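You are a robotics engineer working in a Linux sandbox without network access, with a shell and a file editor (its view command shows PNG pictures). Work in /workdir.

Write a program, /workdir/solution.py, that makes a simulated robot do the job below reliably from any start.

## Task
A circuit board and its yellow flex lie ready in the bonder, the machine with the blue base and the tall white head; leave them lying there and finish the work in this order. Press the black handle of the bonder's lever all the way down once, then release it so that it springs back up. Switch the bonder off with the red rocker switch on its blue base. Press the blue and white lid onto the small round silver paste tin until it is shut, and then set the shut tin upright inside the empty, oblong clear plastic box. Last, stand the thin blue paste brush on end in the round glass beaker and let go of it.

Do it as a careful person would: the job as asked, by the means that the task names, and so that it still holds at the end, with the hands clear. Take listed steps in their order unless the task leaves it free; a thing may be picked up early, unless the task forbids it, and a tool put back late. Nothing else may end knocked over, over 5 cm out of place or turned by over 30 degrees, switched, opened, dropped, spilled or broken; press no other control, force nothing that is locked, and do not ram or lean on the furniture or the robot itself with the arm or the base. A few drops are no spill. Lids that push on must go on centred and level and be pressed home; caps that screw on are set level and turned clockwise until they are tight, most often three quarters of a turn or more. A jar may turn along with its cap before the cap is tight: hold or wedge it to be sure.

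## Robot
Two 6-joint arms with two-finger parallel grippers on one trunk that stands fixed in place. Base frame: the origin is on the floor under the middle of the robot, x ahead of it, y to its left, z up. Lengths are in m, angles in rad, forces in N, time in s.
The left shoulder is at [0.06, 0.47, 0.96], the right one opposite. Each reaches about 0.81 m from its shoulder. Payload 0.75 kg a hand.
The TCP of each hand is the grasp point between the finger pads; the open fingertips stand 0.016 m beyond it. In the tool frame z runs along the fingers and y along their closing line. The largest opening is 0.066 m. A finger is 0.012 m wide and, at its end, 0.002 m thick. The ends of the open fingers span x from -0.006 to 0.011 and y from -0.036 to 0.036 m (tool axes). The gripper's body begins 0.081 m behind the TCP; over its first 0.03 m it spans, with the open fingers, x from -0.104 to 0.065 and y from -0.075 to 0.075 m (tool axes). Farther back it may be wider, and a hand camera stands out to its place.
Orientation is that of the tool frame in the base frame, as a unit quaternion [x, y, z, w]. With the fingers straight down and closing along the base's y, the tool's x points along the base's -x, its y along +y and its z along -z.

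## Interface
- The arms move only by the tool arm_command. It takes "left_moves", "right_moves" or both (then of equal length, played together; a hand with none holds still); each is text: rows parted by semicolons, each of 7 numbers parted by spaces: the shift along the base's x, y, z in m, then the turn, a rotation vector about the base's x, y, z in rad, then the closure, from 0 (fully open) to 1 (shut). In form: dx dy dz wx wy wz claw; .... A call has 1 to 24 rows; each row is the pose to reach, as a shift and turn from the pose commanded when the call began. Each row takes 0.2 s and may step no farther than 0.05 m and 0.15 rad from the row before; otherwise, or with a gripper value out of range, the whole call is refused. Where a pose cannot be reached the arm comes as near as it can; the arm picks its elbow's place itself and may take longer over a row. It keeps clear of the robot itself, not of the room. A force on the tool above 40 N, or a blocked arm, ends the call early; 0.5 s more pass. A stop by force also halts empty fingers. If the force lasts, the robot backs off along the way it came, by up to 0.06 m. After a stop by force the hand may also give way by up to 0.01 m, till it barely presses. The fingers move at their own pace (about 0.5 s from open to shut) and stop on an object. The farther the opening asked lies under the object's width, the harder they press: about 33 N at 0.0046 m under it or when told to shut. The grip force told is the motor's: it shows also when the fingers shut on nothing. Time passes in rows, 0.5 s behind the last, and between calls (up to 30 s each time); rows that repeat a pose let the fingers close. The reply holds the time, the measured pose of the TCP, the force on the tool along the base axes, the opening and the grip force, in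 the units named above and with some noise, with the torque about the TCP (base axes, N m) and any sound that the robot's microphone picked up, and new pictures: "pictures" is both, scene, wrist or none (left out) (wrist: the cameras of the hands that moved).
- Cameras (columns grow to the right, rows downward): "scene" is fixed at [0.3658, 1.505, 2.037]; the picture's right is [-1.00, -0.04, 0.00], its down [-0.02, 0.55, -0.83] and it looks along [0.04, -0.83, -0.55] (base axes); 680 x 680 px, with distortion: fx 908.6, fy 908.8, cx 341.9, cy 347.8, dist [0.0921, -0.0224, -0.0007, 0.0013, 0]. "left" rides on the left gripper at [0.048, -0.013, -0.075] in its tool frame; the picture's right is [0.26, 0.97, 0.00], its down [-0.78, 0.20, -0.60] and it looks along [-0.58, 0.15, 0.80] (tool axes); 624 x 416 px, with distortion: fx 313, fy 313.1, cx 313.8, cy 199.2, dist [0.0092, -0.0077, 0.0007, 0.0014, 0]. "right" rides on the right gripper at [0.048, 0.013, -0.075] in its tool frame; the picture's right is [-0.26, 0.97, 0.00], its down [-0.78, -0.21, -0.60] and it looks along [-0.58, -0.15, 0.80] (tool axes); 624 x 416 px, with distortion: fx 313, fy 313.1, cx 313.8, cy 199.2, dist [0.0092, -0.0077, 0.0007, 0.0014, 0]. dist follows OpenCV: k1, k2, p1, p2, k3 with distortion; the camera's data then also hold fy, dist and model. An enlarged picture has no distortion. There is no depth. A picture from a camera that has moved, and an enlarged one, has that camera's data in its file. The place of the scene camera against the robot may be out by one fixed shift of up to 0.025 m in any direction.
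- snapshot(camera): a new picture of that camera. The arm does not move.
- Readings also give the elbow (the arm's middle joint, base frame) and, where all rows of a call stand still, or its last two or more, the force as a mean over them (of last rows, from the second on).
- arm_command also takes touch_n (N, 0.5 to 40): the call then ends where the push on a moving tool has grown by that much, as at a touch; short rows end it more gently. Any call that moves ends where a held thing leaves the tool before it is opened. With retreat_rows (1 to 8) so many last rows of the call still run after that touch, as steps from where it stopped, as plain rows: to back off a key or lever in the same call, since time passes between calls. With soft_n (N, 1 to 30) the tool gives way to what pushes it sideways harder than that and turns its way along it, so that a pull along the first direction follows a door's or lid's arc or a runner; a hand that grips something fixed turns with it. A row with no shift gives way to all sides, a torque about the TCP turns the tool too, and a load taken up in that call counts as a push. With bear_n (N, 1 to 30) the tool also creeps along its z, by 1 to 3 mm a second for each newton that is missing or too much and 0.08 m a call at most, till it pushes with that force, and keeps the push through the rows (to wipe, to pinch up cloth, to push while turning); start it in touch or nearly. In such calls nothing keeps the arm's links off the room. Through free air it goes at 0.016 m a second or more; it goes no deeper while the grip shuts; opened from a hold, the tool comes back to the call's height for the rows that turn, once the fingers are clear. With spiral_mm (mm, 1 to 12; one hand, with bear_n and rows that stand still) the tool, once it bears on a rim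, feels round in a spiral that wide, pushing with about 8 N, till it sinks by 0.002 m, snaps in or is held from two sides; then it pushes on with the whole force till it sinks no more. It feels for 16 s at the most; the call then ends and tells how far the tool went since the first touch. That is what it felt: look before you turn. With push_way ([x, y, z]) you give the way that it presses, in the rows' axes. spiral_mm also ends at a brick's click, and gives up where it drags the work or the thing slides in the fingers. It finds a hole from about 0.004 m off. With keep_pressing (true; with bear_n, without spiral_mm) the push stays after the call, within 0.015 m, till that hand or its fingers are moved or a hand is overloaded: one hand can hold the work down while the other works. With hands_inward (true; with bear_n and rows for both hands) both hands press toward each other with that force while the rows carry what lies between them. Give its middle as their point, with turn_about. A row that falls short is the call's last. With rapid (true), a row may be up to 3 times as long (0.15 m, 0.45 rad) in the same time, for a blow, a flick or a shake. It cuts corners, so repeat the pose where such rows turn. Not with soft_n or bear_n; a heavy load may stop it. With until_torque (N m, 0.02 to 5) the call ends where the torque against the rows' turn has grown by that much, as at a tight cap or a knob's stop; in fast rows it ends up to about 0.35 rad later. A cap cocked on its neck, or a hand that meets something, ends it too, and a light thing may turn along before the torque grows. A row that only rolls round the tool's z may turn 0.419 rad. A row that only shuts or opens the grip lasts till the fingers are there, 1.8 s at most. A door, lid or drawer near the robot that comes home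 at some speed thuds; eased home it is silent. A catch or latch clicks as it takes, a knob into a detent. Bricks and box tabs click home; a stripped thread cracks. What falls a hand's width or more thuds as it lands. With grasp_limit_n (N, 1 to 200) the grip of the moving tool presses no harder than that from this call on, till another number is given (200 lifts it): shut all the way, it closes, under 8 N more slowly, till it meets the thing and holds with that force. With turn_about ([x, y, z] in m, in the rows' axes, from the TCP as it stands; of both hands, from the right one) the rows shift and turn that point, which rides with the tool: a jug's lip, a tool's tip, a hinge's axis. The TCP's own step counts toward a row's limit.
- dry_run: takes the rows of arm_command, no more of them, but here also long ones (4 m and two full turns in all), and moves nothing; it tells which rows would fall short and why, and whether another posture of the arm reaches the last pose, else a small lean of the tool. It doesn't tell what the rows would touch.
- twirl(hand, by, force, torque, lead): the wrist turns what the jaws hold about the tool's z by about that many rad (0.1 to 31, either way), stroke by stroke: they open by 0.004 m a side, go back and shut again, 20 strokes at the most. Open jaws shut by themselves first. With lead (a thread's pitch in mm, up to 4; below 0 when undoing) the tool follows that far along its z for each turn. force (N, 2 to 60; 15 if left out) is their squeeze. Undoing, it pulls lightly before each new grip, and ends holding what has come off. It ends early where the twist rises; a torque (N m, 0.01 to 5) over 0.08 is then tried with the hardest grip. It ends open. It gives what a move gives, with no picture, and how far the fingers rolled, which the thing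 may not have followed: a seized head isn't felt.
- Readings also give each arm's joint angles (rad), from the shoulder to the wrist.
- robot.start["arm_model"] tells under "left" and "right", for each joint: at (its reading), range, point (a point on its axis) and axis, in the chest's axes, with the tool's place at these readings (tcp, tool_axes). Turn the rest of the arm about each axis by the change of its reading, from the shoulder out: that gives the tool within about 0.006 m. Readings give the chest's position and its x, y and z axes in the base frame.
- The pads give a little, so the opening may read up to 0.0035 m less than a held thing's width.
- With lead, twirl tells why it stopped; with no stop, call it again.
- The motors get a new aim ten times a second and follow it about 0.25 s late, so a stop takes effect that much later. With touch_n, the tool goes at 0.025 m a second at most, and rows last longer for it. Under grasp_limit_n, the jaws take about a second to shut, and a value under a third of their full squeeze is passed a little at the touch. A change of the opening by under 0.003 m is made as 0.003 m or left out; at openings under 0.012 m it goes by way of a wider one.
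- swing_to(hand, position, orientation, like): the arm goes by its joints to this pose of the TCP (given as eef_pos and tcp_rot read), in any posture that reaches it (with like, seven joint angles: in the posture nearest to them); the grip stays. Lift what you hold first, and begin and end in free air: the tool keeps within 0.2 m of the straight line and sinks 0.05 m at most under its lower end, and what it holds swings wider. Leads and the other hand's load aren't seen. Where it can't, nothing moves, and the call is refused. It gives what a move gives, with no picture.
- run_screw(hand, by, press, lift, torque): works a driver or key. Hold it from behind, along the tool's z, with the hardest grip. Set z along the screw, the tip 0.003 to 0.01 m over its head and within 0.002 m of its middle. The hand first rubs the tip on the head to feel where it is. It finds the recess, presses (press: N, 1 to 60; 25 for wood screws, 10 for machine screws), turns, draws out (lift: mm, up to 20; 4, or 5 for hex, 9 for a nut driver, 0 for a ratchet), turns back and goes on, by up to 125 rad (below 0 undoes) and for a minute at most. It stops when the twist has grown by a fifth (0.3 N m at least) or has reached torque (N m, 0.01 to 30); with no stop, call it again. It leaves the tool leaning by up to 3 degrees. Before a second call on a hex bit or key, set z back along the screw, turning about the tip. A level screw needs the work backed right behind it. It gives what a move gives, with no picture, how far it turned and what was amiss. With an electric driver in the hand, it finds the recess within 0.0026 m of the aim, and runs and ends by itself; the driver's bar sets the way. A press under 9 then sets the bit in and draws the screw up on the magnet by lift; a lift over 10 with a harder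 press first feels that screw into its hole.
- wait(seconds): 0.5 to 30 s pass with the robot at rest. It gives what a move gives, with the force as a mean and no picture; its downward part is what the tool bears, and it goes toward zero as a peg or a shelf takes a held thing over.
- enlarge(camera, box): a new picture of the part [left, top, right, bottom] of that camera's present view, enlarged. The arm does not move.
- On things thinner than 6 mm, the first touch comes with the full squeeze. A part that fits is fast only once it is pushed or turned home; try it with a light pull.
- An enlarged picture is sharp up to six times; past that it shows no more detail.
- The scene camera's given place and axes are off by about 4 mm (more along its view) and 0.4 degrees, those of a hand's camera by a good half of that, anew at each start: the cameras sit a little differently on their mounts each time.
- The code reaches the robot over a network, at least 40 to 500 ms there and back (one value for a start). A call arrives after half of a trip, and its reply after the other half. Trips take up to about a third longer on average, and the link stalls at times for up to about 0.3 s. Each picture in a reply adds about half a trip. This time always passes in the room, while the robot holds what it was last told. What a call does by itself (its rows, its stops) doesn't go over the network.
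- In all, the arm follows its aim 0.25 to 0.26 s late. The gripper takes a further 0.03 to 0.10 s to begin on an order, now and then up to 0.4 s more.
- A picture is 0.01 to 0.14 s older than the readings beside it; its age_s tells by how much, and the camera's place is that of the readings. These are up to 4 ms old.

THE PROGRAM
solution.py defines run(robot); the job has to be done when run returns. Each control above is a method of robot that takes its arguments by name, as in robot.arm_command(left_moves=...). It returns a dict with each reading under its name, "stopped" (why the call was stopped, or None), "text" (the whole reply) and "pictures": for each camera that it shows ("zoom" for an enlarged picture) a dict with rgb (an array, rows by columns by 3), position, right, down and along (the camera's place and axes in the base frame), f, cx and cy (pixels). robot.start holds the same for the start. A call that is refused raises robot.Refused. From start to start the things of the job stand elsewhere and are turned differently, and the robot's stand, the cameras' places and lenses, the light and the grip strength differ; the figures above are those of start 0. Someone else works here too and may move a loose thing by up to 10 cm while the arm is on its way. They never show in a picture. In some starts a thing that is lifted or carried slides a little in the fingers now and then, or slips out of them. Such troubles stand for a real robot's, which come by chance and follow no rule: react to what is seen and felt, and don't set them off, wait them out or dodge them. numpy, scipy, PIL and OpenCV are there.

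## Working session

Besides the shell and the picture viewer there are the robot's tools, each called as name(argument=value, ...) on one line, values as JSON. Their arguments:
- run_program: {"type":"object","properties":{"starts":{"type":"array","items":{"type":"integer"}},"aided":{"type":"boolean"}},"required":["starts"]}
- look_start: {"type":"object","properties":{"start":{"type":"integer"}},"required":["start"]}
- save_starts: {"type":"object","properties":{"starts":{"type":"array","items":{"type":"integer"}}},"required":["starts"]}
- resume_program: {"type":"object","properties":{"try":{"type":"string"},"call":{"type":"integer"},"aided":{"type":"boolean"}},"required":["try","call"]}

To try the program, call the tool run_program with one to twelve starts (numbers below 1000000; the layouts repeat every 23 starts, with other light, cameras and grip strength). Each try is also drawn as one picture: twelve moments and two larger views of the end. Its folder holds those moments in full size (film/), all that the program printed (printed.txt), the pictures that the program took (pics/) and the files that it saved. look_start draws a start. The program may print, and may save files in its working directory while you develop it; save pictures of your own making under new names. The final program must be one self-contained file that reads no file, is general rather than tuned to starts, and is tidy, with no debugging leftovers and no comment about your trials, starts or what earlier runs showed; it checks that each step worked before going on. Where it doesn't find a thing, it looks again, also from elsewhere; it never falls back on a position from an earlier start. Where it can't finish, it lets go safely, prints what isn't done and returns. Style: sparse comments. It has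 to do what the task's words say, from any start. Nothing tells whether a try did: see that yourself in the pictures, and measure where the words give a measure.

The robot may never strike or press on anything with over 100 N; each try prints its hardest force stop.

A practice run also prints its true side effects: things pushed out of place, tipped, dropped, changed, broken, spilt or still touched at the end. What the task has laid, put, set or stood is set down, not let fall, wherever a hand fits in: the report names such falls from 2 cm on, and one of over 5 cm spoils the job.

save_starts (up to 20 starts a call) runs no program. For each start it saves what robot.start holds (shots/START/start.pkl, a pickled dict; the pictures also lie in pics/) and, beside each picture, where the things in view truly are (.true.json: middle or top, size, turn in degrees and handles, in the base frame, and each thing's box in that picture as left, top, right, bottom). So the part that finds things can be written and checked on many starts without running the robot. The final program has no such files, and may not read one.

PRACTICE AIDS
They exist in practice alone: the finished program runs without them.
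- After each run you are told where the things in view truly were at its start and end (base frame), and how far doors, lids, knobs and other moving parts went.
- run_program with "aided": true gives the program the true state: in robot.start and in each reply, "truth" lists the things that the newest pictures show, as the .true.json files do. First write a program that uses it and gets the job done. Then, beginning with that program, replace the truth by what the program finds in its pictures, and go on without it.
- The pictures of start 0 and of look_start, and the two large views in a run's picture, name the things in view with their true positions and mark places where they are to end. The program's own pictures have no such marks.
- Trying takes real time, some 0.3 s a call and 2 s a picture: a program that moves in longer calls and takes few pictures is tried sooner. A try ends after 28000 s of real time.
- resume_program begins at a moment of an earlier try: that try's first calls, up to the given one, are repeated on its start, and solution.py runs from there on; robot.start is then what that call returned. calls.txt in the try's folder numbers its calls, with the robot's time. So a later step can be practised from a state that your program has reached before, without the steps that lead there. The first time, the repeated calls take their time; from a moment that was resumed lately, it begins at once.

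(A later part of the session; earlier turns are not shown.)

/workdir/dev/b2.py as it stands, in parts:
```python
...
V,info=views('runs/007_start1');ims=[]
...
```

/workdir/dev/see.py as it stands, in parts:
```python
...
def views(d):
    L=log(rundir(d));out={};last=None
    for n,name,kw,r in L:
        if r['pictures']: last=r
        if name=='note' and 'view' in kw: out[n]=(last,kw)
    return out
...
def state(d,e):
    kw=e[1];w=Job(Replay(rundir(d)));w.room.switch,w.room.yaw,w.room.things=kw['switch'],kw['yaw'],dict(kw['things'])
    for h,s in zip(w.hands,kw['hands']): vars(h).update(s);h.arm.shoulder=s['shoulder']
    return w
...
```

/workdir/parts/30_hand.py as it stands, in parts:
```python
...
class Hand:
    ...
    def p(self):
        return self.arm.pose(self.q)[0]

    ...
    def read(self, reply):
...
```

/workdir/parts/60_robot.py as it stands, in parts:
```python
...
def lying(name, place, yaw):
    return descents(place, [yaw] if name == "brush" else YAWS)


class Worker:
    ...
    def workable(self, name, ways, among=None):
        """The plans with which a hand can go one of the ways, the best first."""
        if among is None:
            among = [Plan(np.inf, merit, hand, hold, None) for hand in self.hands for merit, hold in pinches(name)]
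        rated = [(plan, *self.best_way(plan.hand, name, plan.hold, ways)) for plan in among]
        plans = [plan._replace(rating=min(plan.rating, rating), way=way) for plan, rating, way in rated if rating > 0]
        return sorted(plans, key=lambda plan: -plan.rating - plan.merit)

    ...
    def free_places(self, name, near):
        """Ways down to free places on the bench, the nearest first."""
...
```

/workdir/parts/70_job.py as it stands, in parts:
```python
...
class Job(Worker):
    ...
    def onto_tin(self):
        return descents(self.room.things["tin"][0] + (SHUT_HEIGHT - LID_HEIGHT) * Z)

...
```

```bash
cd /workdir && cat parts/70_job.py; cat dev/see.py; ls runs/032_start23009 runs/032_start23009/pics | head -60
```

```text
# ---------------------------------------------------------------- the job

BRUSH_LEAN = 0.4


class Job(Worker):
    def __init__(self, robot):
        super().__init__(robot)
        self.lever_pressed = False
        self.marks_when_on = None
        self.tin_carried = self.tin_under_way = self.brush_carried = False

    def nearest(self, point):
        return min(self.hands, key=lambda hand: norm(point - hand.arm.shoulder))

    def see_handle(self, hand, toward):
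        room, rest = self.room, self.room.on_bonder(HANDLE)
        points = room.on_bonder(HANDLE + list(itertools.product([0], (-0.06, 0, 0.06), (-0.02, 0.02))))
        for distance in (0.18, 0.24, 0.14):
            self.go(hand, room.viewpoint(hand, points, distance, (0.6, 0.9, 1.2), toward, facing=()))
            handle = fit_handle(hand.look(), rest, room.yaw)
            if handle is not None:
                return handle
        raise Trouble("the lever's handle is not seen in its raised place")

    def work_lever(self):
        room = self.room
        handle, sideways = room.on_bonder(HANDLE), heading(room.yaw + np.pi / 2)
        hand, lever = self.nearest(handle), handle - room.on_bonder(PIVOT)
        shapes, underside = room.obstacles(hand, ("handle", "other arm")), np.array([0.016, 0, -0.018])

        def pose(angle, axes):
            """The shut fingers lie across the top of the handle."""
            top = handle - lever + rot(-sideways * angle) @ lever + HANDLE_RADIUS * Z
            return top - 0.01 * sideways - axes @ underside, axes

        def posture(angle):
            return hand.solve(*pose(angle, axes), False)

        stroke = np.linspace(-0.03, LEVER_TRAVEL, 9)
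        axes = max((attitude(room.yaw + turn, np.pi / 2 - 0.2) for turn in np.arange(-3, 5) * 0.1),
                   key=lambda a: room.rate(hand, [pose(angle, a) for angle in stroke], shapes, 0.0))
        top, bottom = pose(0, axes)[0], pose(LEVER_TRAVEL, axes)[0]
        before = hand.solve(top + 0.02 * Z - 0.07 * axes[:, 2], axes, False)
        hand.grip(0.0)
        if not self.lever_pressed:
            handle = self.see_handle(hand, before)
            self.go(hand, before)
            above = pose(0, axes)[0] + 0.012 * Z
            hand.settle(above, axes, 0.003)
            try:
                hand.follow([posture(angle) for angle in np.arange(0, 0.85, 0.04)], free=False)
                ramp = zip(np.linspace(0.85, LEVER_TRAVEL, 20), np.linspace(1, 10, 20))
                hand.push([(posture(angle), force) for angle, force in ramp], underside)
                for force in (14, 18, 22, 26):
                    height = hand.p[2]
                    hand.push([(posture(LEVER_TRAVEL), force)] * 3, underside)
                    if force > 14 and abs(hand.p[2] - height) < 0.001 and height < bottom[2] + 0.01:
                        self.lever_pressed = True
                        break
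                hand.push([(posture(LEVER_TRAVEL), force) for force in (12, 8, 4, 0)], underside)
            finally:
                way_up = [angle for angle in np.arange(LEVER_TRAVEL, 0, -0.04) if pose(angle, axes)[0][2] > hand.p[2]]
                hand.follow([*map(posture, way_up), hand.solve(above, axes, False), before], free=False)
        if not self.lever_pressed:
            raise Trouble("the lever did not come to its stop")
        self.see_handle(hand, before)

    def switch_off(self):
        room, hand = self.room, self.nearest(self.room.switch)
        face, tip = room.switch + 0.003 * Z, PAD + FINGERTIP * Z
        shapes = room.obstacles(hand, ("base", "other arm"))
        options = [attitude(room.yaw + turn, lean) for turn in (0, -0.3, 0.3) for lean in (0.15, 0.3, 0.45)]
        axes = max(options, key=lambda a: -3 * a[2, 2] + room.rate(
            hand, [(face - a @ (tip + back * Z), a) for back in (0, 0.04)], shapes))
        over = face - axes @ (tip + 0.04 * Z)

        def read_marks():
            for back in (0, 0.02, 0.04):
                hand.settle(over - back * axes[:, 2], axes, 0.003)
                hand.grip(OPEN)
                marks = switch_marks(hand.look(face + circle(0.025)), face)
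                if marks:
                    return marks[0], marks[1] - marks[0]
            raise Trouble("the marks on the switch are not to be seen")

        self.go(hand, room.posture(hand, over, axes))
        off, toward_on = read_marks()
        self.marks_when_on = self.marks_when_on or norm(toward_on)
        for inward in (0.001, -0.002, 0.004):
            p = off + inward * unit(toward_on) - axes @ tip
            hand.grip(0.0)
            hand.settle(p + 0.012 * Z, axes, 0.0015)
            hand.heard = ""
            hand.line(p - 0.004 * Z, axes, 0.004, free=False)
            hand.push([(hand.q, force) for force in (2, 4, 6, 8, 8, 8, 4, 0)], tip)
            hand.line(p + 0.015 * Z, axes, free=False)
            off, toward_on = read_marks()
            if "click" in hand.heard or norm(toward_on) > 1.1 * self.marks_when_on:
                return
        raise Trouble("the switch did not go over")

    def shut_tin(self):
        room = self.room
        hand = self.fetch("lid", self.onto_tin)
        for hardest in (20, 25, 25):
            self.remeasure(hand)
            seat, frame = self.bring(hand, "tin", self.onto_tin)[-1]
            self.line_up(hand, seat + 0.011 * Z, frame, 0.0008)
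            if self.press_home(hand, seat, frame, hardest):
                hand.relax()
                self.let_go(hand)
                del room.things["lid"]
                room.things["shut tin"] = room.things.pop("tin")
                room.loose = ["shut tin", "box", "brush", "beaker"]
                return
            hand.line(hand.p + 0.03 * Z, hand.axes, free=False)
            self.check_hold(hand)
        raise Trouble("the lid does not go home")

    def line_up(self, hand, place, frame, within):
        for _ in range(4):
            self.check_hold(hand)
            self.remeasure(hand)
            if norm((hand.held_pose[0] - place) * [1, 1, 0.3]) < within:
                return
            hand.settle(*tool_pose(hand.hold, place, frame), 0.8 * within)

    def press_home(self, hand, seat, frame, hardest):
        hand.heard = ""
        for _ in range(3):
            hand.line(*tool_pose(hand.hold, seat + 0.005 * Z, frame), 0.004, free=False)
            miss = hand.held_pose[0] - seat
            if norm(miss[:2]) < 0.001 or miss[2] < 0.004:
                break
        q, middle = hand.q, (LID_HEIGHT * Z - hand.hold[0]) @ hand.hold[1]
        for force in range(5, hardest + 1, 5):
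            if not hand.push([(q, force - 2.5), (q, force), (q, force)], middle):
                break
            if "snap" in hand.heard:
                force = 16
                hand.push([(q, force)] * 3, middle)
                break
        self.check_hold(hand)
        self.remeasure(hand)
        place, axes = hand.held_pose
        hand.push([(q, share * force) for share in (0.5, 0.25, 0.1)], middle)
        return "snap" in hand.heard or abs(place[2] - seat[2]) < 0.002 and norm(axes[:2, 2]) < 0.06

    def tin_in_box(self):
        (box, yaw), (tin, _) = self.room.things["box"], self.room.things["shut tin"]
        return np.all(np.abs((tin - box) @ rot(Z * yaw)) < np.r_[BOX_HALF - 0.015, 0.02])

    def box_tin(self):
        room = self.room
        if "lid" in room.loose:
            self.shut_tin()
        if self.tin_carried and not self.holder:
            self.find("box")
            self.find("shut tin")
            if self.tin_in_box() and not self.tin_under_way:
                return
        self.tin_carried, self.tin_under_way = True, False
        hand = self.fetch("shut tin", self.into_box)
        self.tin_under_way = True
        self.remeasure(hand)
        left_behind = measure(hand.look(), "tin", np.r_[hand.held_pose[0][:2], room.height], 0.0, 0.25)
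        if left_behind:
            room.things["tin"] = left_behind
            room.loose[:1] = "lid", "tin"
            hand.held, hand.hold = "lid", (hand.hold[0] - (SHUT_HEIGHT - LID_HEIGHT) * Z, hand.hold[1])
            raise Trouble("the lid has come off")
        over, floor = self.bring(hand, "box", self.into_box)
        self.line_up(hand, *over, 0.002)
        self.set_down(hand, floor, 0.085)
        self.tin_under_way = False
        self.inspect(hand, "shut tin")
        self.inspect(hand, "box")
        if not self.tin_in_box():
            raise Trouble("the tin is not in the box")

    def beaker_seen_by(self, watcher):
        """The beaker's place as that hand sees it, since the two arms' calibrations differ; or None."""
        foot = self.room.things["beaker"][0]
        found = self.examine(watcher, "beaker", 0.5)
        for guess in () if found else candidates(watcher.look(), "beaker", self.room):
            if norm(guess[0] - foot) < 0.06:
                found = found or self.examine(watcher, "beaker", 0.5, guess)
        return found if found and norm(found[0] - foot) < 0.04 else None

    def side_views(self, watcher, frame):
        """Views of what is over the beaker, across the brush's plane, each lined up on the beaker's rim."""
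        room = self.room
        foot = room.things["beaker"][0]
        rim = foot + BEAKER_HEIGHT * Z
        points = np.vstack([foot + circle(0.05, 20), outline_of("beaker", foot)[::2],
                            np.linspace(foot, foot + 0.29 * unit(Z + frame[:, 0]), 60)])
        seen = False
        for distance, slope in ((None, 0), (0.36, 0.5), (0.44, 0.7), (0.3, 0.3)):
            if distance:
                watcher.grip(OPEN)
                room.travel(watcher, room.viewpoint(watcher, points, distance, (0.1, 0.3, 0.5, 0.7, 0.9),
                                                    above=OVER_ALL, facing=(slope * Z, 0.65 * frame[:, 1])))
            beaker = not watcher.parked and self.beaker_seen_by(watcher)
            if beaker:
                view, seen = watcher.look(points), True
                view.position += rim - view.on_plane(view.pixels(beaker[0] + BEAKER_HEIGHT * Z), rim, frame[:, 1])
                yield view
        if not seen:
            room.lose("beaker")

    def watch_brush(self, hand):
        """See with the other hand's camera that the beaker is there, and how the brush lies in the fingers."""
        self.check_hold(hand)
        place, frame = hand.held_pose
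        pinch = hand.p + hand.axes @ (PAD + 0.01 * Z)
        for view in self.side_views(hand.other, frame):
            fit = fit_brush(view, place + BRUSH_RADIUS * frame[:, 2], frame[:, 0], frame[:, 1], 0.5)
            if fit and norm(np.cross(fit.place - pinch, fit.axes)) < 0.025:
                frame = turn_onto(frame[:, 0], fit.axes) @ frame
                hand.hold = (hand.p - fit.place) @ frame + BRUSH_RADIUS * Z, frame.T @ hand.axes
                return
        raise Trouble("the brush and the beaker are not seen together")

    def brush_stands(self, view):
        """Whether the view shows the brush leaning on the beaker's rim from inside."""
        floor = self.room.things["beaker"][0] + BEAKER_FLOOR * Z
        for side in circle(1, 24):
            axis = unit(Z + 0.6 * side)
            middle = floor - (BEAKER_RADIUS - 0.008) * side + BRUSH_END * axis
            fit = fit_brush(view, middle, axis, unit(np.cross(axis, np.cross(axis, middle - view.position))))
            if fit and fit.in_view > 0.6 and norm(fit.place - middle) < 0.015:
                return True
        return False

    def stand_brush(self):
        room = self.room
        foot = self.find("beaker")[0]
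        if self.brush_carried and not self.holder:
            last_place = room.things.get("brush", (foot, 0.0))
            room.things["brush"], room.standing = (foot, 0.0), True
            hand = self.nearest(foot)
            self.go(hand, room.viewpoint(hand, np.vstack([foot + circle(0.03), foot + 0.2 * Z + circle(0.09)]), 0.36,
                                         above=OVER_ALL, facing=(0.4 * Z,)))
            room.standing = self.brush_stands(hand.look())
            if room.standing:
                return
            room.things["brush"] = last_place
        hand = self.fetch("brush", self.into_beaker)
        self.carry(hand, self.way_to(hand, self.into_beaker))
        self.brush_carried = True
        for _ in range(4):
            self.watch_brush(hand)
            over, bottom = self.way_to(hand, self.into_beaker)
            if norm(hand.held_pose[0] - over[0]) > 0.03 or norm(rotvec(hand.held_pose[1] @ over[1].T)) > 0.25:
                self.carry(hand, [over])
                continue
            hand.settle(*tool_pose(hand.hold, *over), 0.003)
            hand.line(*tool_pose(hand.hold, *bottom), 0.008, free=False)
            self.watch_brush(hand)
            place, frame = hand.held_pose
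            end = place + frame @ [-BRUSH_END, 0, BRUSH_RADIUS] - room.things["beaker"][0]
            if norm(end[:2]) < BEAKER_RADIUS and end[2] < BEAKER_FLOOR + 0.02:
                hand.line(hand.p - max(end[2] - BEAKER_FLOOR, 0.001) * Z, hand.axes, free=False)
                self.let_go(hand, 0.06)
                room.things["brush"], room.standing = room.things["beaker"], True
                if any(map(self.brush_stands, self.side_views(hand.other, frame))):
                    return
                raise Trouble("the brush did not stay in the beaker")
            hand.line(*tool_pose(hand.hold, *over))
        raise Trouble("the brush does not go into the beaker")

    def onto_tin(self):
        return descents(self.room.things["tin"][0] + (SHUT_HEIGHT - LID_HEIGHT) * Z)

    def into_box(self):
        place, yaw = self.room.things["box"]
        yaws = [yaw + side * np.pi / 2 + turn for side in (-1, 1) for turn in (-0.2, 0, 0.2)]
        return descents(place + BOX_FLOOR * Z, yaws, BOX_HEIGHT + 0.015)

    def into_beaker(self):
        """The brush goes in bristles up, and ends all but leaning on the rim."""
        place, ways = self.room.things["beaker"][0], []
        back = BEAKER_RADIUS - 0.016 - (BEAKER_HEIGHT - BEAKER_FLOOR) * np.tan(BRUSH_LEAN)
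        for yaw in np.copysign(np.arange(0.4, 1.5, 0.2), -place[1]):
            frame = rot(Z * yaw) @ rot(Y * (BRUSH_LEAN - np.pi / 2))
            ends = (place + (BEAKER_HEIGHT + 0.025) * Z - 0.005 * heading(yaw),
                    place + BEAKER_FLOOR * Z + back * heading(yaw))
            ways.append([(end + frame @ [BRUSH_END, 0, -BRUSH_RADIUS], frame) for end in ends])
        return ways

    def recover(self):
        """Set down what is held, and lift the hands off the bench."""
        for hand in self.hands if self.room.switch is not None else ():
            self.check_hold(hand)
            if hand.held:
                self.put_aside(hand)
            if hand.p[2] < self.room.height + 0.04:
                hand.grip(min(hand.opening + 0.02, OPEN))
                hand.line(hand.p - 0.04 * hand.axes[:, 2], hand.axes, free=False)

    def put_aside(self, hand):
        lowest = (hand.p + hand.load[:, :3] @ hand.axes.T)[:, 2].min()
        if self.room.clearance(hand, hand.q, self.room.obstacles(hand), round(hand.opening, 2)) < 0.01:
            self.lift(hand, max(self.room.height + LIFT[hand.held] - lowest, 0.03))
        for ways in self.free_places(hand.held, hand.p):
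            rating, way = self.best_way(hand, hand.held, hand.hold, ways)
            if rating > 0:
                self.carry(hand, way)
                self.set_down(hand, way[-1])
                return
        raise Trouble(f"there is no place to set the {hand.held} down")

    def withdraw(self, hand):
        if hand.held:
            hand.touch_down(hand.p, hand.axes, 50)
            self.let_go(hand)
        self.park(hand)


def attempt(robot, action, times, between=None):
    for _ in range(times):
        try:
            action()
            return True
        except (Trouble, robot.Refused, ArithmeticError, LookupError, TypeError, ValueError, cv2.error) as trouble:
            print(f"Trouble: {trouble}")
            if between:
                attempt(robot, between, 3)
    return False


def run(robot):
    job = Job(robot)
    steps = [("find the bonder", job.get_bearings), ("press and release the lever", job.work_lever),
             ("switch the bonder off", job.switch_off), ("shut the tin", job.shut_tin),
             ("set the tin in the box", job.box_tin), ("stand the brush in the beaker", job.stand_brush)]
    while steps and attempt(robot, steps[0][1], 5, job.recover):
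        steps.pop(0)
    for hand in job.hands if job.room.switch is not None else ():
        attempt(robot, functools.partial(job.withdraw, hand), 3)
    print("Not done: " + "; ".join(label for label, _ in steps) if steps else "All steps are done.")
import glob,time
exec(''.join(open(f).read() for f in sorted(glob.glob('parts/[0-9]*.py'))))
from util import *
def rundir(d): return d if '/' in d else sorted(glob.glob('runs/*_start'+d))[-1]
def views(d):
    L=log(rundir(d));out={};last=None
    for n,name,kw,r in L:
        if r['pictures']: last=r
        if name=='note' and 'view' in kw: out[n]=(last,kw)
    return out
def mk(e):
    last,kw=e;v=View(pic(last),kw['position'],kw['axes']);v.free=np.unpackbits(kw['free'])[:v.free.size].reshape(v.free.shape).astype(np.float32);return v
def state(d,e):
    kw=e[1];w=Job(Replay(rundir(d)));w.room.switch,w.room.yaw,w.room.things=kw['switch'],kw['yaw'],dict(kw['things'])
    for h,s in zip(w.hands,kw['hands']): vars(h).update(s);h.arm.shoulder=s['shoulder']
    return w
def draw(im,v,P,col):
    for p in np.clip(v.pixels(P),-999,9999): cv2.circle(im,(int(p[0]*16),int(p[1]*16)),20,col,-1,cv2.LINE_AA,4)
def show(d,ns,cols=3,w=500):
    V=views(d);ims=[]
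    for n in ns:
        if n not in V: continue
        v=mk(V[n]);im=v.rgb[...,::-1].astype(np.uint8).copy()
        cv2.drawContours(im,cv2.findContours((v.free<.5).astype(np.uint8),cv2.RETR_LIST,cv2.CHAIN_APPROX_NONE)[0],-1,(0,160,160),1)
        for k,(p,y) in V[n][1]['things'].items(): draw(im,v,outline_of(k,p,y)[::3],(0,0,255))
        cv2.putText(im,str(n),(5,22),0,.8,(0,255,0),2);ims.append(im)
    return ims
if __name__=='__main__':
    ims=[]
    for a in sys.argv[1:]:
        d,r=a.split(':');ims+=show(d,[n for x in r.split(',') for n in range(int(x.split('-')[0]),int(x.split('-')[-1])+1)])
    mont(ims,4 if len(ims)>6 else 3,w=400 if len(ims)>6 else 500)
runs/032_start23009:
calls.txt
film
film.png
log.pkl
pics
printed.txt
solution.py
trace.txt

runs/032_start23009/pics:
000_left.json
000_left.png
000_right.json
000_right.png
000_scene.json
000_scene.png
001_scene.json
001_scene.png
003_right.json
003_right.png
006_right.json
006_right.png
008_right.json
008_right.png
011_right.json
011_right.png
013_right.json
013_right.png
016_right.json
016_right.png
018_right.json
018_right.png
021_right.json
021_right.png
025_left.json
025_left.png
028_left.json
028_left.png
030_left.json
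030_left.png
033_left.json
033_left.png
035_left.json
035_left.png
038_left.json
038_left.png
040_left.json
040_left.png
043_left.json
043_left.png
047_left.json
047_left.png
063_left.json
063_left.png
068_zoom.json
068_zoom.png
079_zoom.json
079_zoom.png
080_scene.json
```

```bash
cd /workdir && cat parts/30_hand.py; cat dev/rec.py; cat dev/trace.py
```

```text
# ---------------------------------------------------------------- one arm and its camera

OPEN = 0.066
PAD = np.array([0.0045, 0.0, 0.0])
FINGER = np.array([[0.0203, 0.0237, -0.04], [0.0092, -0.0004, 0.0154],
                   [-0.0007, -0.0007, 0.0147], [-0.0194, 0.0042, -0.04]])
KNUCKLE = np.array([[x, y, z] for x in (0.031, -0.025) for y in (0, 0.028) for z in (-0.036, -0.065)])
NO_LOAD = np.zeros((0, 4))
STIFFNESS = np.array([250.0, 145.0, 250.0, 80.0, 60.0, 15.0])


class Trouble(Exception):
    """A move or a step did not go as meant."""


def finger_parts(opening):
    return [(part + Y * opening / 2) * [1, side, 1] for part in (FINGER, KNUCKLE) for side in (-1, 1)]


class Hand:
    """An arm with its gripper and camera. Poses are true ones, as far as the calibration knows."""

    def __init__(self, robot, side):
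        start = robot.start
        self.robot, self.side = robot, side
        self.told = Linkage(start["arm_model"][side], start["chest position"])
        self.arm = Linkage(start["arm_model"][side], start["chest position"])
        self.offsets = np.zeros(6)
        self.learnt_lag = np.zeros((2, 6))
        self.claw, self.heard, self.hitch = 0.0, "", None
        self.held, self.hold, self.other = None, None, None
        self.read(start)
        self.home = self.angles
        self.aim = self.told.pose(self.angles + 0.3 * self.lag(self.angles, np.zeros(6)))[:2]
        axes = Rotation.from_quat(start[side + "_tcp_rot"]).as_matrix()
        picture = start["pictures"][side]
        self.told_lens = axes.T @ (picture["position"] - np.array(start[side + "_eef_pos"]))
        self.lens, self.lens_axes = self.told_lens, axes.T @ camera_axes(picture)

    @property
    def q(self):
        return self.angles + self.offsets

    @property
    def p(self):
        return self.arm.pose(self.q)[0]

    @property
    def axes(self):
        return self.arm.pose(self.q)[1]

    @property
    def parked(self):
        return np.abs(self.angles - self.home).max() < 0.1

    @property
    def held_pose(self):
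        """Foot and axes of the held thing; hold is the tool's pose in that thing's frame."""
        frame = self.axes @ self.hold[1].T
        return self.p - frame @ self.hold[0], frame

    @property
    def load(self):
        if not self.held:
            return NO_LOAD
        body = body_of(self.held)
        return np.c_[(body[:, :3] - self.hold[0]) @ self.hold[1], body[:, 3]]

    def read(self, reply):
        angles = np.delete(reply[self.side + "_joint angles"], 2) * self.told.signs
        miss = reply[self.side + "_eef_pos"] - self.told.pose(angles)[0]
        jacobian = self.told.jacobian(angles)
        self.angles = angles + jacobian.T @ np.linalg.solve(jacobian @ jacobian.T + 1e-3 * np.eye(3), miss)
        self.opening = reply[self.side + "_opening"]
        self.heard += reply.get("heard") or ""
        self.force = np.array(reply.get(self.side + "_mean force", reply[self.side + "_contact_force"]))

    def lag(self, angles, way):
        """How far the command must lie off a joint that rests (0) or moves either way (-1, 1)."""
        _, _, elbow, wrist = self.told.pose(angles)
        reach, forearm = norm((wrist - self.told.shoulder)[:2]), norm((wrist - elbow)[:2])
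        sag = np.array([0, -0.034 * reach, -0.023 * forearm, 0, 0, 0])
        friction = np.array([0.002, 0.008 + 0.02 * reach, 0.009, 0.002, 0.003, 0.003])
        back, forth = self.learnt_lag
        return sag + way * friction + (back + forth) / 2 + way * (forth - back) / 2

    def send(self, path):
        """Command a list of joint readings, cut into rows. Tells whether it ran to its end."""
        poses = [self.aim]
        for angles in path:
            (p0, axes0), (p1, axes1) = poses[-1], self.told.pose(angles)[:2]
            turn = rotvec(axes1 @ axes0.T)
            count = int(max(norm(p1 - p0) / 0.048, norm(turn) / 0.145)) + 1
            poses += [(p0 + (p1 - p0) * k / count, rot(turn * k / count) @ axes0) for k in range(1, count + 1)]
        for first in range(1, len(poses), 24):
            if not self.send_poses(poses[first:first + 24]):
                return False
        return True

    def send_poses(self, poses):
        rows = [np.r_[p - self.aim[0], rotvec(axes @ self.aim[1].T), self.claw] for p, axes in poses]
        text = ";".join(" ".join(f"{value:.6f}" for value in row) for row in rows)
        reply = self.robot.arm_command(**{self.side + "_moves": text})
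        self.read(reply)
        self.aim = poses[-1]
        self.hitch = reply["stopped"] or ("a row fell short" if "out of reach" in reply["text"] else None)
        if self.hitch:
            self.learnt_lag = np.zeros((2, 6))
            torque = self.told.jacobian(self.angles, -HAND_LENGTH * Z).T @ self.force
            self.aim = self.told.pose(self.angles + self.lag(self.angles, np.zeros(6)) - torque / STIFFNESS)[:2]
        elif "leant on" in reply["text"]:
            self.hitch = "it leant on something"
        return not self.hitch

    def follow(self, path, free=True):
        """Move through joint angles, leading each joint by its friction, and come to rest."""
        last, way, commands = self.angles, np.zeros(6), []
        for angles in np.array(path) - self.offsets:
            moved = np.abs(angles - last) > 0.001
            way, last = np.where(moved, np.sign(angles - last), way), np.where(moved, angles, last)
            commands.append(angles + self.lag(angles, way))
        if not self.send(commands + commands[-1:] * 2 + [angles + self.lag(angles, 0 * way)]):
            raise Trouble(f"{self.side} arm: {self.hitch}")
        if free:
            short = 0.6 * np.clip(angles - self.angles, -0.02, 0.02)
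            shares = 0.3 + 0.7 * np.array([way < 0, way > 0])
            self.learnt_lag = np.clip(self.learnt_lag + shares * short, -0.06, 0.06)
            if norm(self.told.pose(angles)[0] - self.told.pose(self.angles)[0]) > 0.04:
                raise Trouble(f"the {self.side} arm is held back")

    def relax(self):
        """Take the strain off whatever the hand bears on."""
        self.follow([self.q], free=False)

    def solve(self, p, axes, near=True):
        q = self.arm.solve(p, axes, self.q if near else None)
        if q is None:
            raise Trouble(f"a pose is out of the {self.side} arm's reach")
        return q

    def line(self, p, axes, step=0.012, free=True):
        p0, axes0 = self.p, self.axes
        turn = rotvec(axes @ axes0.T)
        count = int(max(norm(p - p0) / step, norm(turn) / 0.1)) + 1
        self.follow([self.solve(p0 + (p - p0) * t, rot(turn * t) @ axes0)
                     for t in np.arange(1, count + 1) / count], free)

    def settle(self, p, axes, within=0.001):
        learnt = self.learnt_lag
        for _ in range(7):
            if norm((self.p - p) * [1, 1, 0.5]) < within and norm(rotvec(self.axes @ axes.T)) < 0.015:
                return
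            self.line(p, axes)
        if norm(self.p - p) > 0.003:
            self.learnt_lag = learnt
            self.relax()

    def touch_down(self, p, axes, steps=9):
        """Sink over p in short steps until something bears the hand."""
        def sinks(depth):
            height = self.p[2]
            self.line(np.r_[p[:2], height - depth], axes, 0.004, free=False)
            return height - self.p[2] > depth / 4

        for _ in range(steps):
            if not sinks(0.006) and not sinks(0.01):
                break
        self.relax()

    def grip(self, opening):
        self.claw = float(np.clip(1 - opening / OPEN, 0, 1))
        if not self.send_poses([self.aim] * 3) and not self.send_poses([self.aim] * 3):
            raise Trouble(f"{self.side} fingers: {self.hitch}")

    def push(self, strains, point):
        """For each (posture, force) in turn, command the strain with which that point of the tool bears down."""
        return self.send([q - self.offsets + self.lag(q - self.offsets, np.zeros(6))
                          - self.arm.jacobian(q, point)[2] * force / STIFFNESS for q, force in strains])

    def sight(self, picture=None, at_load=False):
        """The camera's view in the tool frame, with the fingers and the load masked."""
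        view = View(picture or self.robot.start["pictures"][self.side], self.lens, self.lens_axes)
        margin = 0.0012 * view.scale(PAD)
        for part in finger_parts(self.opening):
            view.hide(part, margin)
        if self.held and not at_load:
            load = self.load
            view.hide(np.vstack([load[:, :3] + load[:, 3:] * way @ self.hold[1]
                                 for way in itertools.product((-0.8, 0.8), (-0.8, 0.8), (-1, 1))]), margin)
        return view

    def view(self, picture, angles, at_load=False):
        p, axes = self.arm.pose(angles + self.offsets)[:2]
        view = self.sight(picture, at_load)
        view.position, view.axes = p + axes @ self.lens, axes @ self.lens_axes
        return view

    def snapshot(self):
        return self.robot.snapshot(camera=self.side)["pictures"][self.side]

    def look(self, points=None, at_load=False):
        """A new view, enlarged about the points if any are given."""
        if points is None:
            picture = self.snapshot()
        else:
            box = self.sight().frame((points - self.p) @ self.axes)
            picture = self.robot.enlarge(camera=self.side, box=box)["pictures"]["zoom"]
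        view = self.view(picture, self.angles, at_load)
        for part in finger_parts(self.other.opening):
            corners = self.other.p + part @ self.other.axes.T
            if ((corners - view.position) @ view.axes[:, 2]).min() > 0.1:
                view.hide(corners, 0.005 * view.scale(corners[0]))
        return view

    def calibrate_lens(self, pictures):
        """Place the camera against the open fingers by their outline."""
        points, tangents = [], []
        for side in (-1, 1):
            corners = (FINGER + Y * OPEN / 2) * [1, side, 1]
            for a, b, span in zip(corners, corners[1:], ((0.35, 0.95, 20), (0.2, 0.8, 10), (0.05, 0.8, 20))):
                points += [a + t * (b - a) for t in np.linspace(*span)]
                tangents += [side * unit(b - a)] * span[2]
        points, tangents, shifts = np.array(points), np.array(tangents), []
        for picture in pictures:
            view = View(picture, self.told_lens, self.lens_axes)
            x, confirmed, _ = fit_outline(
                view, -np.sqrt(blur(view.rgb[..., 1], 0.7) + 25), lambda y: (points @ rot(y[3:]).T + y[:3], tangents),
                np.zeros(6), np.repeat([0.002, 0.003], 3), (22, 9, 4), 0.4)
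            if confirmed > 0.75:
                shifts.append(x[:3] + np.cross(x[3:], FINGERTIP * Z))
        if shifts:
            self.lens = self.told_lens - np.median(shifts, axis=0)

    def calibrate_joints(self, pictures, angles):
        """Find the joints' reading offsets from how the room moves between the pictures."""
        first, second, first_rays, second_rays = matched_rays(list(map(self.view, pictures, angles)))
        spread = np.r_[0.001, 0.008, 0.012, 0.05, 0.05, 0.05, np.full(angles.size, 0.0008)]

        def residuals(x, slack):
            poses = [self.told.pose(a) for a in angles + x[:6] + x[6:].reshape(-1, 6)]
            places = np.array([p + axes @ self.lens for p, axes, _, _ in poses])
            turns = np.array([axes @ self.lens_axes for _, axes, _, _ in poses])
            a = np.einsum("nij,nj->ni", turns[first], first_rays)
            b = np.einsum("nij,nj->ni", turns[second], second_rays)
            base = places[second] - places[first]
            na, nb = np.cross(base, a), np.cross(base, b)
            miss = np.sum(na * b, axis=1) / np.hypot(norm(na), norm(nb)) / slack
            return np.r_[np.sign(miss) * np.sqrt(np.log1p(miss ** 2)), x / spread]

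        x = np.zeros(len(spread))
        for slack in (0.02, 0.005, 0.0015):
            x = least_squares(residuals, x, args=(slack,), x_scale=spread, max_nfev=12).x
        self.offsets = x[:6]
        drift = self.told.pose(self.home + self.offsets)[0] - self.told.pose(self.home)[0]
        self.arm.shoulder = self.told.shoulder - drift


def matched_rays(views):
    """Pairs of rays (camera axes) on which two of the views see the same feature."""
    sift, matcher, features = cv2.SIFT_create(600, contrastThreshold=0.015), cv2.BFMatcher(), []
    for view in views:
        mask = cv2.erode(view.free.astype(np.uint8), np.ones((11, 11), np.uint8))
        keys, marks = sift.detectAndCompute(view.rgb.mean(axis=2).astype(np.uint8), mask)
        sharp = [i for i, key in enumerate(keys) if key.size < 12]
        pixels = np.array([keys[i].pt for i in sharp]).reshape(-1, 2) - 0.25
        features.append((view.rays(pixels) @ view.axes, marks[sharp] if len(sharp) > 8 else None))
    pairs = []
    for i, j in itertools.combinations(range(len(views)), 2):
        (rays_i, marks_i), (rays_j, marks_j) = features[i], features[j]
        if marks_i is None or marks_j is None or norm(views[i].position - views[j].position) < 0.02:
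            continue
        base = unit(views[j].position - views[i].position)
        for best, other in matcher.knnMatch(marks_i, marks_j, k=2):
            a, b = rays_i[best.queryIdx], rays_j[best.trainIdx]
            if best.distance < 0.7 * other.distance and abs(
                    np.linalg.det([base, views[i].axes @ a, views[j].axes @ b])) < 0.1:
                pairs.append((i, j, a, b))
    if len(pairs) < 30:
        raise Trouble("a hand camera sees too little to be calibrated")
    return map(np.array, zip(*pairs))


class Recorder:
    def __init__(self, robot):
        import pickle
        self.robot, self.start, self.Refused, self.n = robot, robot.start, robot.Refused, 0
        self.f = open('log.pkl', 'wb')
        self.dump('start', {}, robot.start)

    def dump(self, name, kw, r):
        import pickle
        r = {k: v for k, v in r.items() if k != 'pictures'} | {'pictures': {c: {k: v for k, v in p.items() if k != 'rgb'} for c, p in r['pictures'].items()}}
        pickle.dump((self.n, name, kw, r), self.f); self.f.flush()

    def note(self, **kw):
        self.dump('note', kw, {'pictures': {}})

    def __getattr__(self, name):
        def call(**kw):
            self.n += 1
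            r = getattr(self.robot, name)(**kw)
            self.dump(name, kw, r)
            return r
        return call


def _trace():
    import time
    out = open('trace.txt', 'w'); depth = [0]
    np.set_printoptions(precision=1, suppress=True, linewidth=200)
    def fmt(v):
        if isinstance(v, Hand): return v.side
        if isinstance(v, np.ndarray): return str(v * 1000) if v.shape == (3,) else ('q' + ','.join('%.2f' % x for x in v) if v.shape == (6,) else 'x' + str(v[:, 0] * 100) + 'z' + str(v[:, 2] * 100) if v.shape == (3, 3) else '.')
        if isinstance(v, (tuple, list)): return '(' + ' '.join(map(fmt, v[:5])) + ')'
        if isinstance(v, (float, np.floating)): return '%.3f' % v
        if isinstance(v, (str, bool, int, np.bool_)) or v is None: return str(v)
        return '.'
    def wrap_(cls, name):
        f = getattr(cls, name)
        def g(self, *a, **k):
            print(' ' * depth[0] + f'[{_rec[0].n}] {name}', *map(fmt, a), file=out, flush=True); depth[0] += 1
            try:
                r = f(self, *a, **k)
                h = a[0] if a and isinstance(a[0], Hand) and a[0].held else None
                if r is not None or h: print(' ' * depth[0] + f'-> {fmt(r)}', *(('held', fmt(h.held_pose), 'hold', fmt(h.hold[0]), h.opening, h.heard) if h else ()), file=out, flush=True)
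                return r
            except Exception as e:
                print(' ' * depth[0] + f'!! [{_rec[0].n}] {e!r}', file=out, flush=True); raise
            finally: depth[0] -= 1
        setattr(cls, name, g)
    quiet = ('other', 'nearest', 'best_way', 'workable', 'guesses', 'free_places', 'onto_tin', 'into_box', 'into_beaker', 'check_hold', 'park', 'go', 'scene', 'way_to')
    for cls in (Worker, Job):
        for name, f in list(vars(cls).items()):
            if callable(f) and name[0] != '_' and name not in quiet: wrap_(cls, name)
    wrap_(Room, 'survey'); wrap_(Room, 'travel')
    look = Hand.look
    def look2(self, *a, **k):
        v = look(self, *a, **k); _rec[0].note(view=self.side, position=v.position, axes=v.axes, free=np.packbits(v.free > 0), things=dict(_rec[1].room.things), switch=_rec[1].room.switch,
            yaw=_rec[1].room.yaw, hands=[{k: x for k, x in vars(h).items() if k not in ('robot', 'told', 'arm', 'other')} | {'shoulder': h.arm.shoulder} for h in _rec[1].hands]); return v
    Hand.look = look2
    init = Job.__init__
    def init2(self, robot): init(self, robot); _rec.append(self)
    Job.__init__ = init2


_rec, _run = [], run


def run(robot):
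    _rec.append(Recorder(robot)); _trace(); _run(_rec[0])
```

```bash
cd /workdir && export PYTHONPATH=$PYTHONPATH:dev && cat > dev/t_23009.py <<'E'
from see import *
np.set_printoptions(precision=3,suppress=True,linewidth=160)
d='23009';V=views(d);print(list(V))
w=state(d,V[70]);r=w.room
print(r.switch,r.yaw,r.things)
for h in w.hands: print(h.side,h.offsets,h.arm.shoulder)
name='lid'
start=lying(name,*r.things[name])
t=time.time()
fin=w.workable(name,w.onto_tin())
print('finishers',[(p.hand.side,round(p.rating,2),round(p.merit,2)) for p in fin])
tak=w.workable(name,start)
print('takers',[(p.hand.side,round(p.rating,2),round(p.merit,2)) for p in tak])
for ways in w.free_places(name,r.things[name][0]):
    print(ways[0][-1][0],len(w.workable(name,ways,fin)),len(w.workable(name,ways,tak)))
E
python3 dev/t_23009.py; python3 dev/see.py 23009:66,69; ls shots/9; python3 - <<'E'
import json,glob
for f in glob.glob('/workdir/shots/9/**/*scene*.true.json',recursive=True): print(open(f).read()[:2500])
E
```

```text
[37, 49, 53, 62, 66, 67, 69, 70, 72, 73, 75, 76, 78, 79, 81, 82]
[0.577 0.438 0.904] -0.013089969389957472 {'tin': (array([0.496, 0.099, 0.845]), np.float64(-0.013089969376758633)), 'box': (array([0.416, 0.341, 0.847]), np.float64(1.3242209198478367)), 'brush': (array([ 0.41 , -0.02 ,  0.849]), np.float64(1.6531562043547265)), 'beaker': (array([ 0.52 , -0.085,  0.858]), np.float64(-0.013089969416229452)), 'lid': (array([ 0.516, -0.041,  0.849]), np.float64(-0.013089970174291383))}
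left [ 0.    -0.     0.004 -0.046 -0.023 -0.026] [0.056 0.479 0.961]
right [-0.     0.008 -0.004 -0.056  0.     0.022] [ 0.058 -0.459  0.961]
finishers [('left', np.float64(2.34), np.float64(1.43)), ('left', np.float64(2.32), np.float64(1.35)), ('left', np.float64(2.09), np.float64(1.48)), ('left', np.float64(2.29), np.float64(1.24)), ('left', np.float64(2.21), np.float64(1.1)), ('right', np.float64(1.79), np.float64(1.1))]
takers []
[ 0.471 -0.011  0.849] 4 0
[ 0.469 -0.171  0.849] 1 0
[ 0.468 -0.211  0.849] 1 0
[ 0.428 -0.21   0.849] 1 0
[0.433 0.15  0.849] 6 0
[ 0.388 -0.21   0.849] 1 0
[ 0.468 -0.251  0.849] 1 0
[0.393 0.15  0.849] 6 0
[ 0.428 -0.25   0.849] 1 0
[0.474 0.189 0.849] 5 0
[0.434 0.19  0.849] 5 0
[ 0.388 -0.25   0.849] 1 0
[ 0.467 -0.291  0.849] 1 0
[0.394 0.19  0.849] 5 0
[ 0.427 -0.29   0.849] 1 0
[0.474 0.229 0.849] 5 0
[ 0.387 -0.29   0.849] 1 0
[ 0.467 -0.331  0.849] 1 0
[ 0.427 -0.33   0.849] 1 0
[ 0.387 -0.33   0.849] 1 0
[ 0.466 -0.371  0.849] 1 0
[ 0.426 -0.37   0.849] 1 0
[ 0.386 -0.37   0.849] 1 0
[ 0.466 -0.411  0.849] 1 0
[ 0.426 -0.41   0.849] 1 0
[ 0.386 -0.41   0.849] 1 0
pics
start.pkl
{"time_s": 0.0, "things": [{"name": "bonder lever", "centre": [0.588, 0.165, 1.205], "handles": [[0.53, 0.147, 1.245]], "moves": "turns", "axis": [0.0, -1.0, 0.0], "pivot": [0.68, 0.182, 1.14], "now": -0.0, "shut_open": [0.0, 62.0], "box": [135, 340, 250, 451]}, {"name": "bonder heater switch", "centre": [0.575, 0.44, 0.906], "handles": [[0.576, 0.44, 0.908]], "moves": "turns", "axis": [0.0, 1.0, 0.0], "pivot": [0.575, 0.44, 0.904], "now": 9.0, "shut_open": [-9.0, 9.0], "box": [280, 624, 297, 641]}, {"name": "bonding paste tin", "centre": [0.487, 0.095, 0.858], "size": [0.05, 0.05, 0.016], "yaw": -51.0, "tilt": 0, "foot_top_z": [0.85, 0.866], "box": [263,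 416, 290, 444]}, {"name": "chip box", "top": [0.418, 0.34, 0.854], "size": [0.13, 0.058], "yaw": -103.0}, {"name": "paste brush", "centre": [0.405, -0.028, 0.855], "size": [0.225, 0.009, 0.01], "yaw": 96.0, "tilt": 0, "foot_top_z": [0.85, 0.86], "box": [273, 322, 321, 409]}, {"name": "lab beaker", "centre": [0.485, -0.167, 0.897], "size": [0.075, 0.071, 0.095], "yaw": 93.0, "tilt": 0, "foot_top_z": [0.85, 0.945], "box": [214, 284, 256, 337]}, {"name": "lidded parts box", "centre": [0.418, 0.34, 0.88], "size": [0.162, 0.09, 0.061], "yaw": -103.0, "tilt": 0, "foot_top_z": [0.85, 0.911], "box": [327, 483, 391, 586]}, {"name": "heat tape roll", "centre": [0.39, 0.61, 0.855], "size": [0.092, 0.092, 0.01], "yaw": -90.0, "tilt": 0, "foot_top_z": [0.85, 0.86], "box": [409, 668, 469, 698]}, {"name": "test button", "centre": [0.606, -0.425, 0.894], "handles": [[0.606, -0.425, 0.898]], "moves": "slides", "axis": [0.0, 0.0, -1.0], "now": -0.0, "shut_open": [0.0, 0.003], "box": [145, 231, 154, 240]}, {"name": "clear tape roll", "centre": [0.39, 0.73, 0.856], "size": [0.092, 0.092, 0.012], "yaw": -90.0, "tilt": 0, "foot_top_z": [0.85, 0.862]}, {"name": "curled end of the flex", "centre": [0.512, 0.651, 0.851], "moves": "turns", "axis": [-0.09, -1.0, 0.0], "pivot": [0.519, 0.651, 0.85], "now": 1.3, "shut_open": [0.0, 80.0]}, {"name": "middle of the flex", "centre": [0.525, 0.65, 0.85], "moves": "turns", "axis": [-0.09, -1.0, 0.0], "pivot": [0.532, 0.649, 0.85], "now": 0.0, "shut_open": [0.0, 80.0]}, {"name": "driver flex", "centre": [0.538, 0.649, 0.85], "size": [0.013, 0.023, 0.0], "yaw": 175.0, "tilt": 0, "foot_top_z": [0.85, 0.85]}]}
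```

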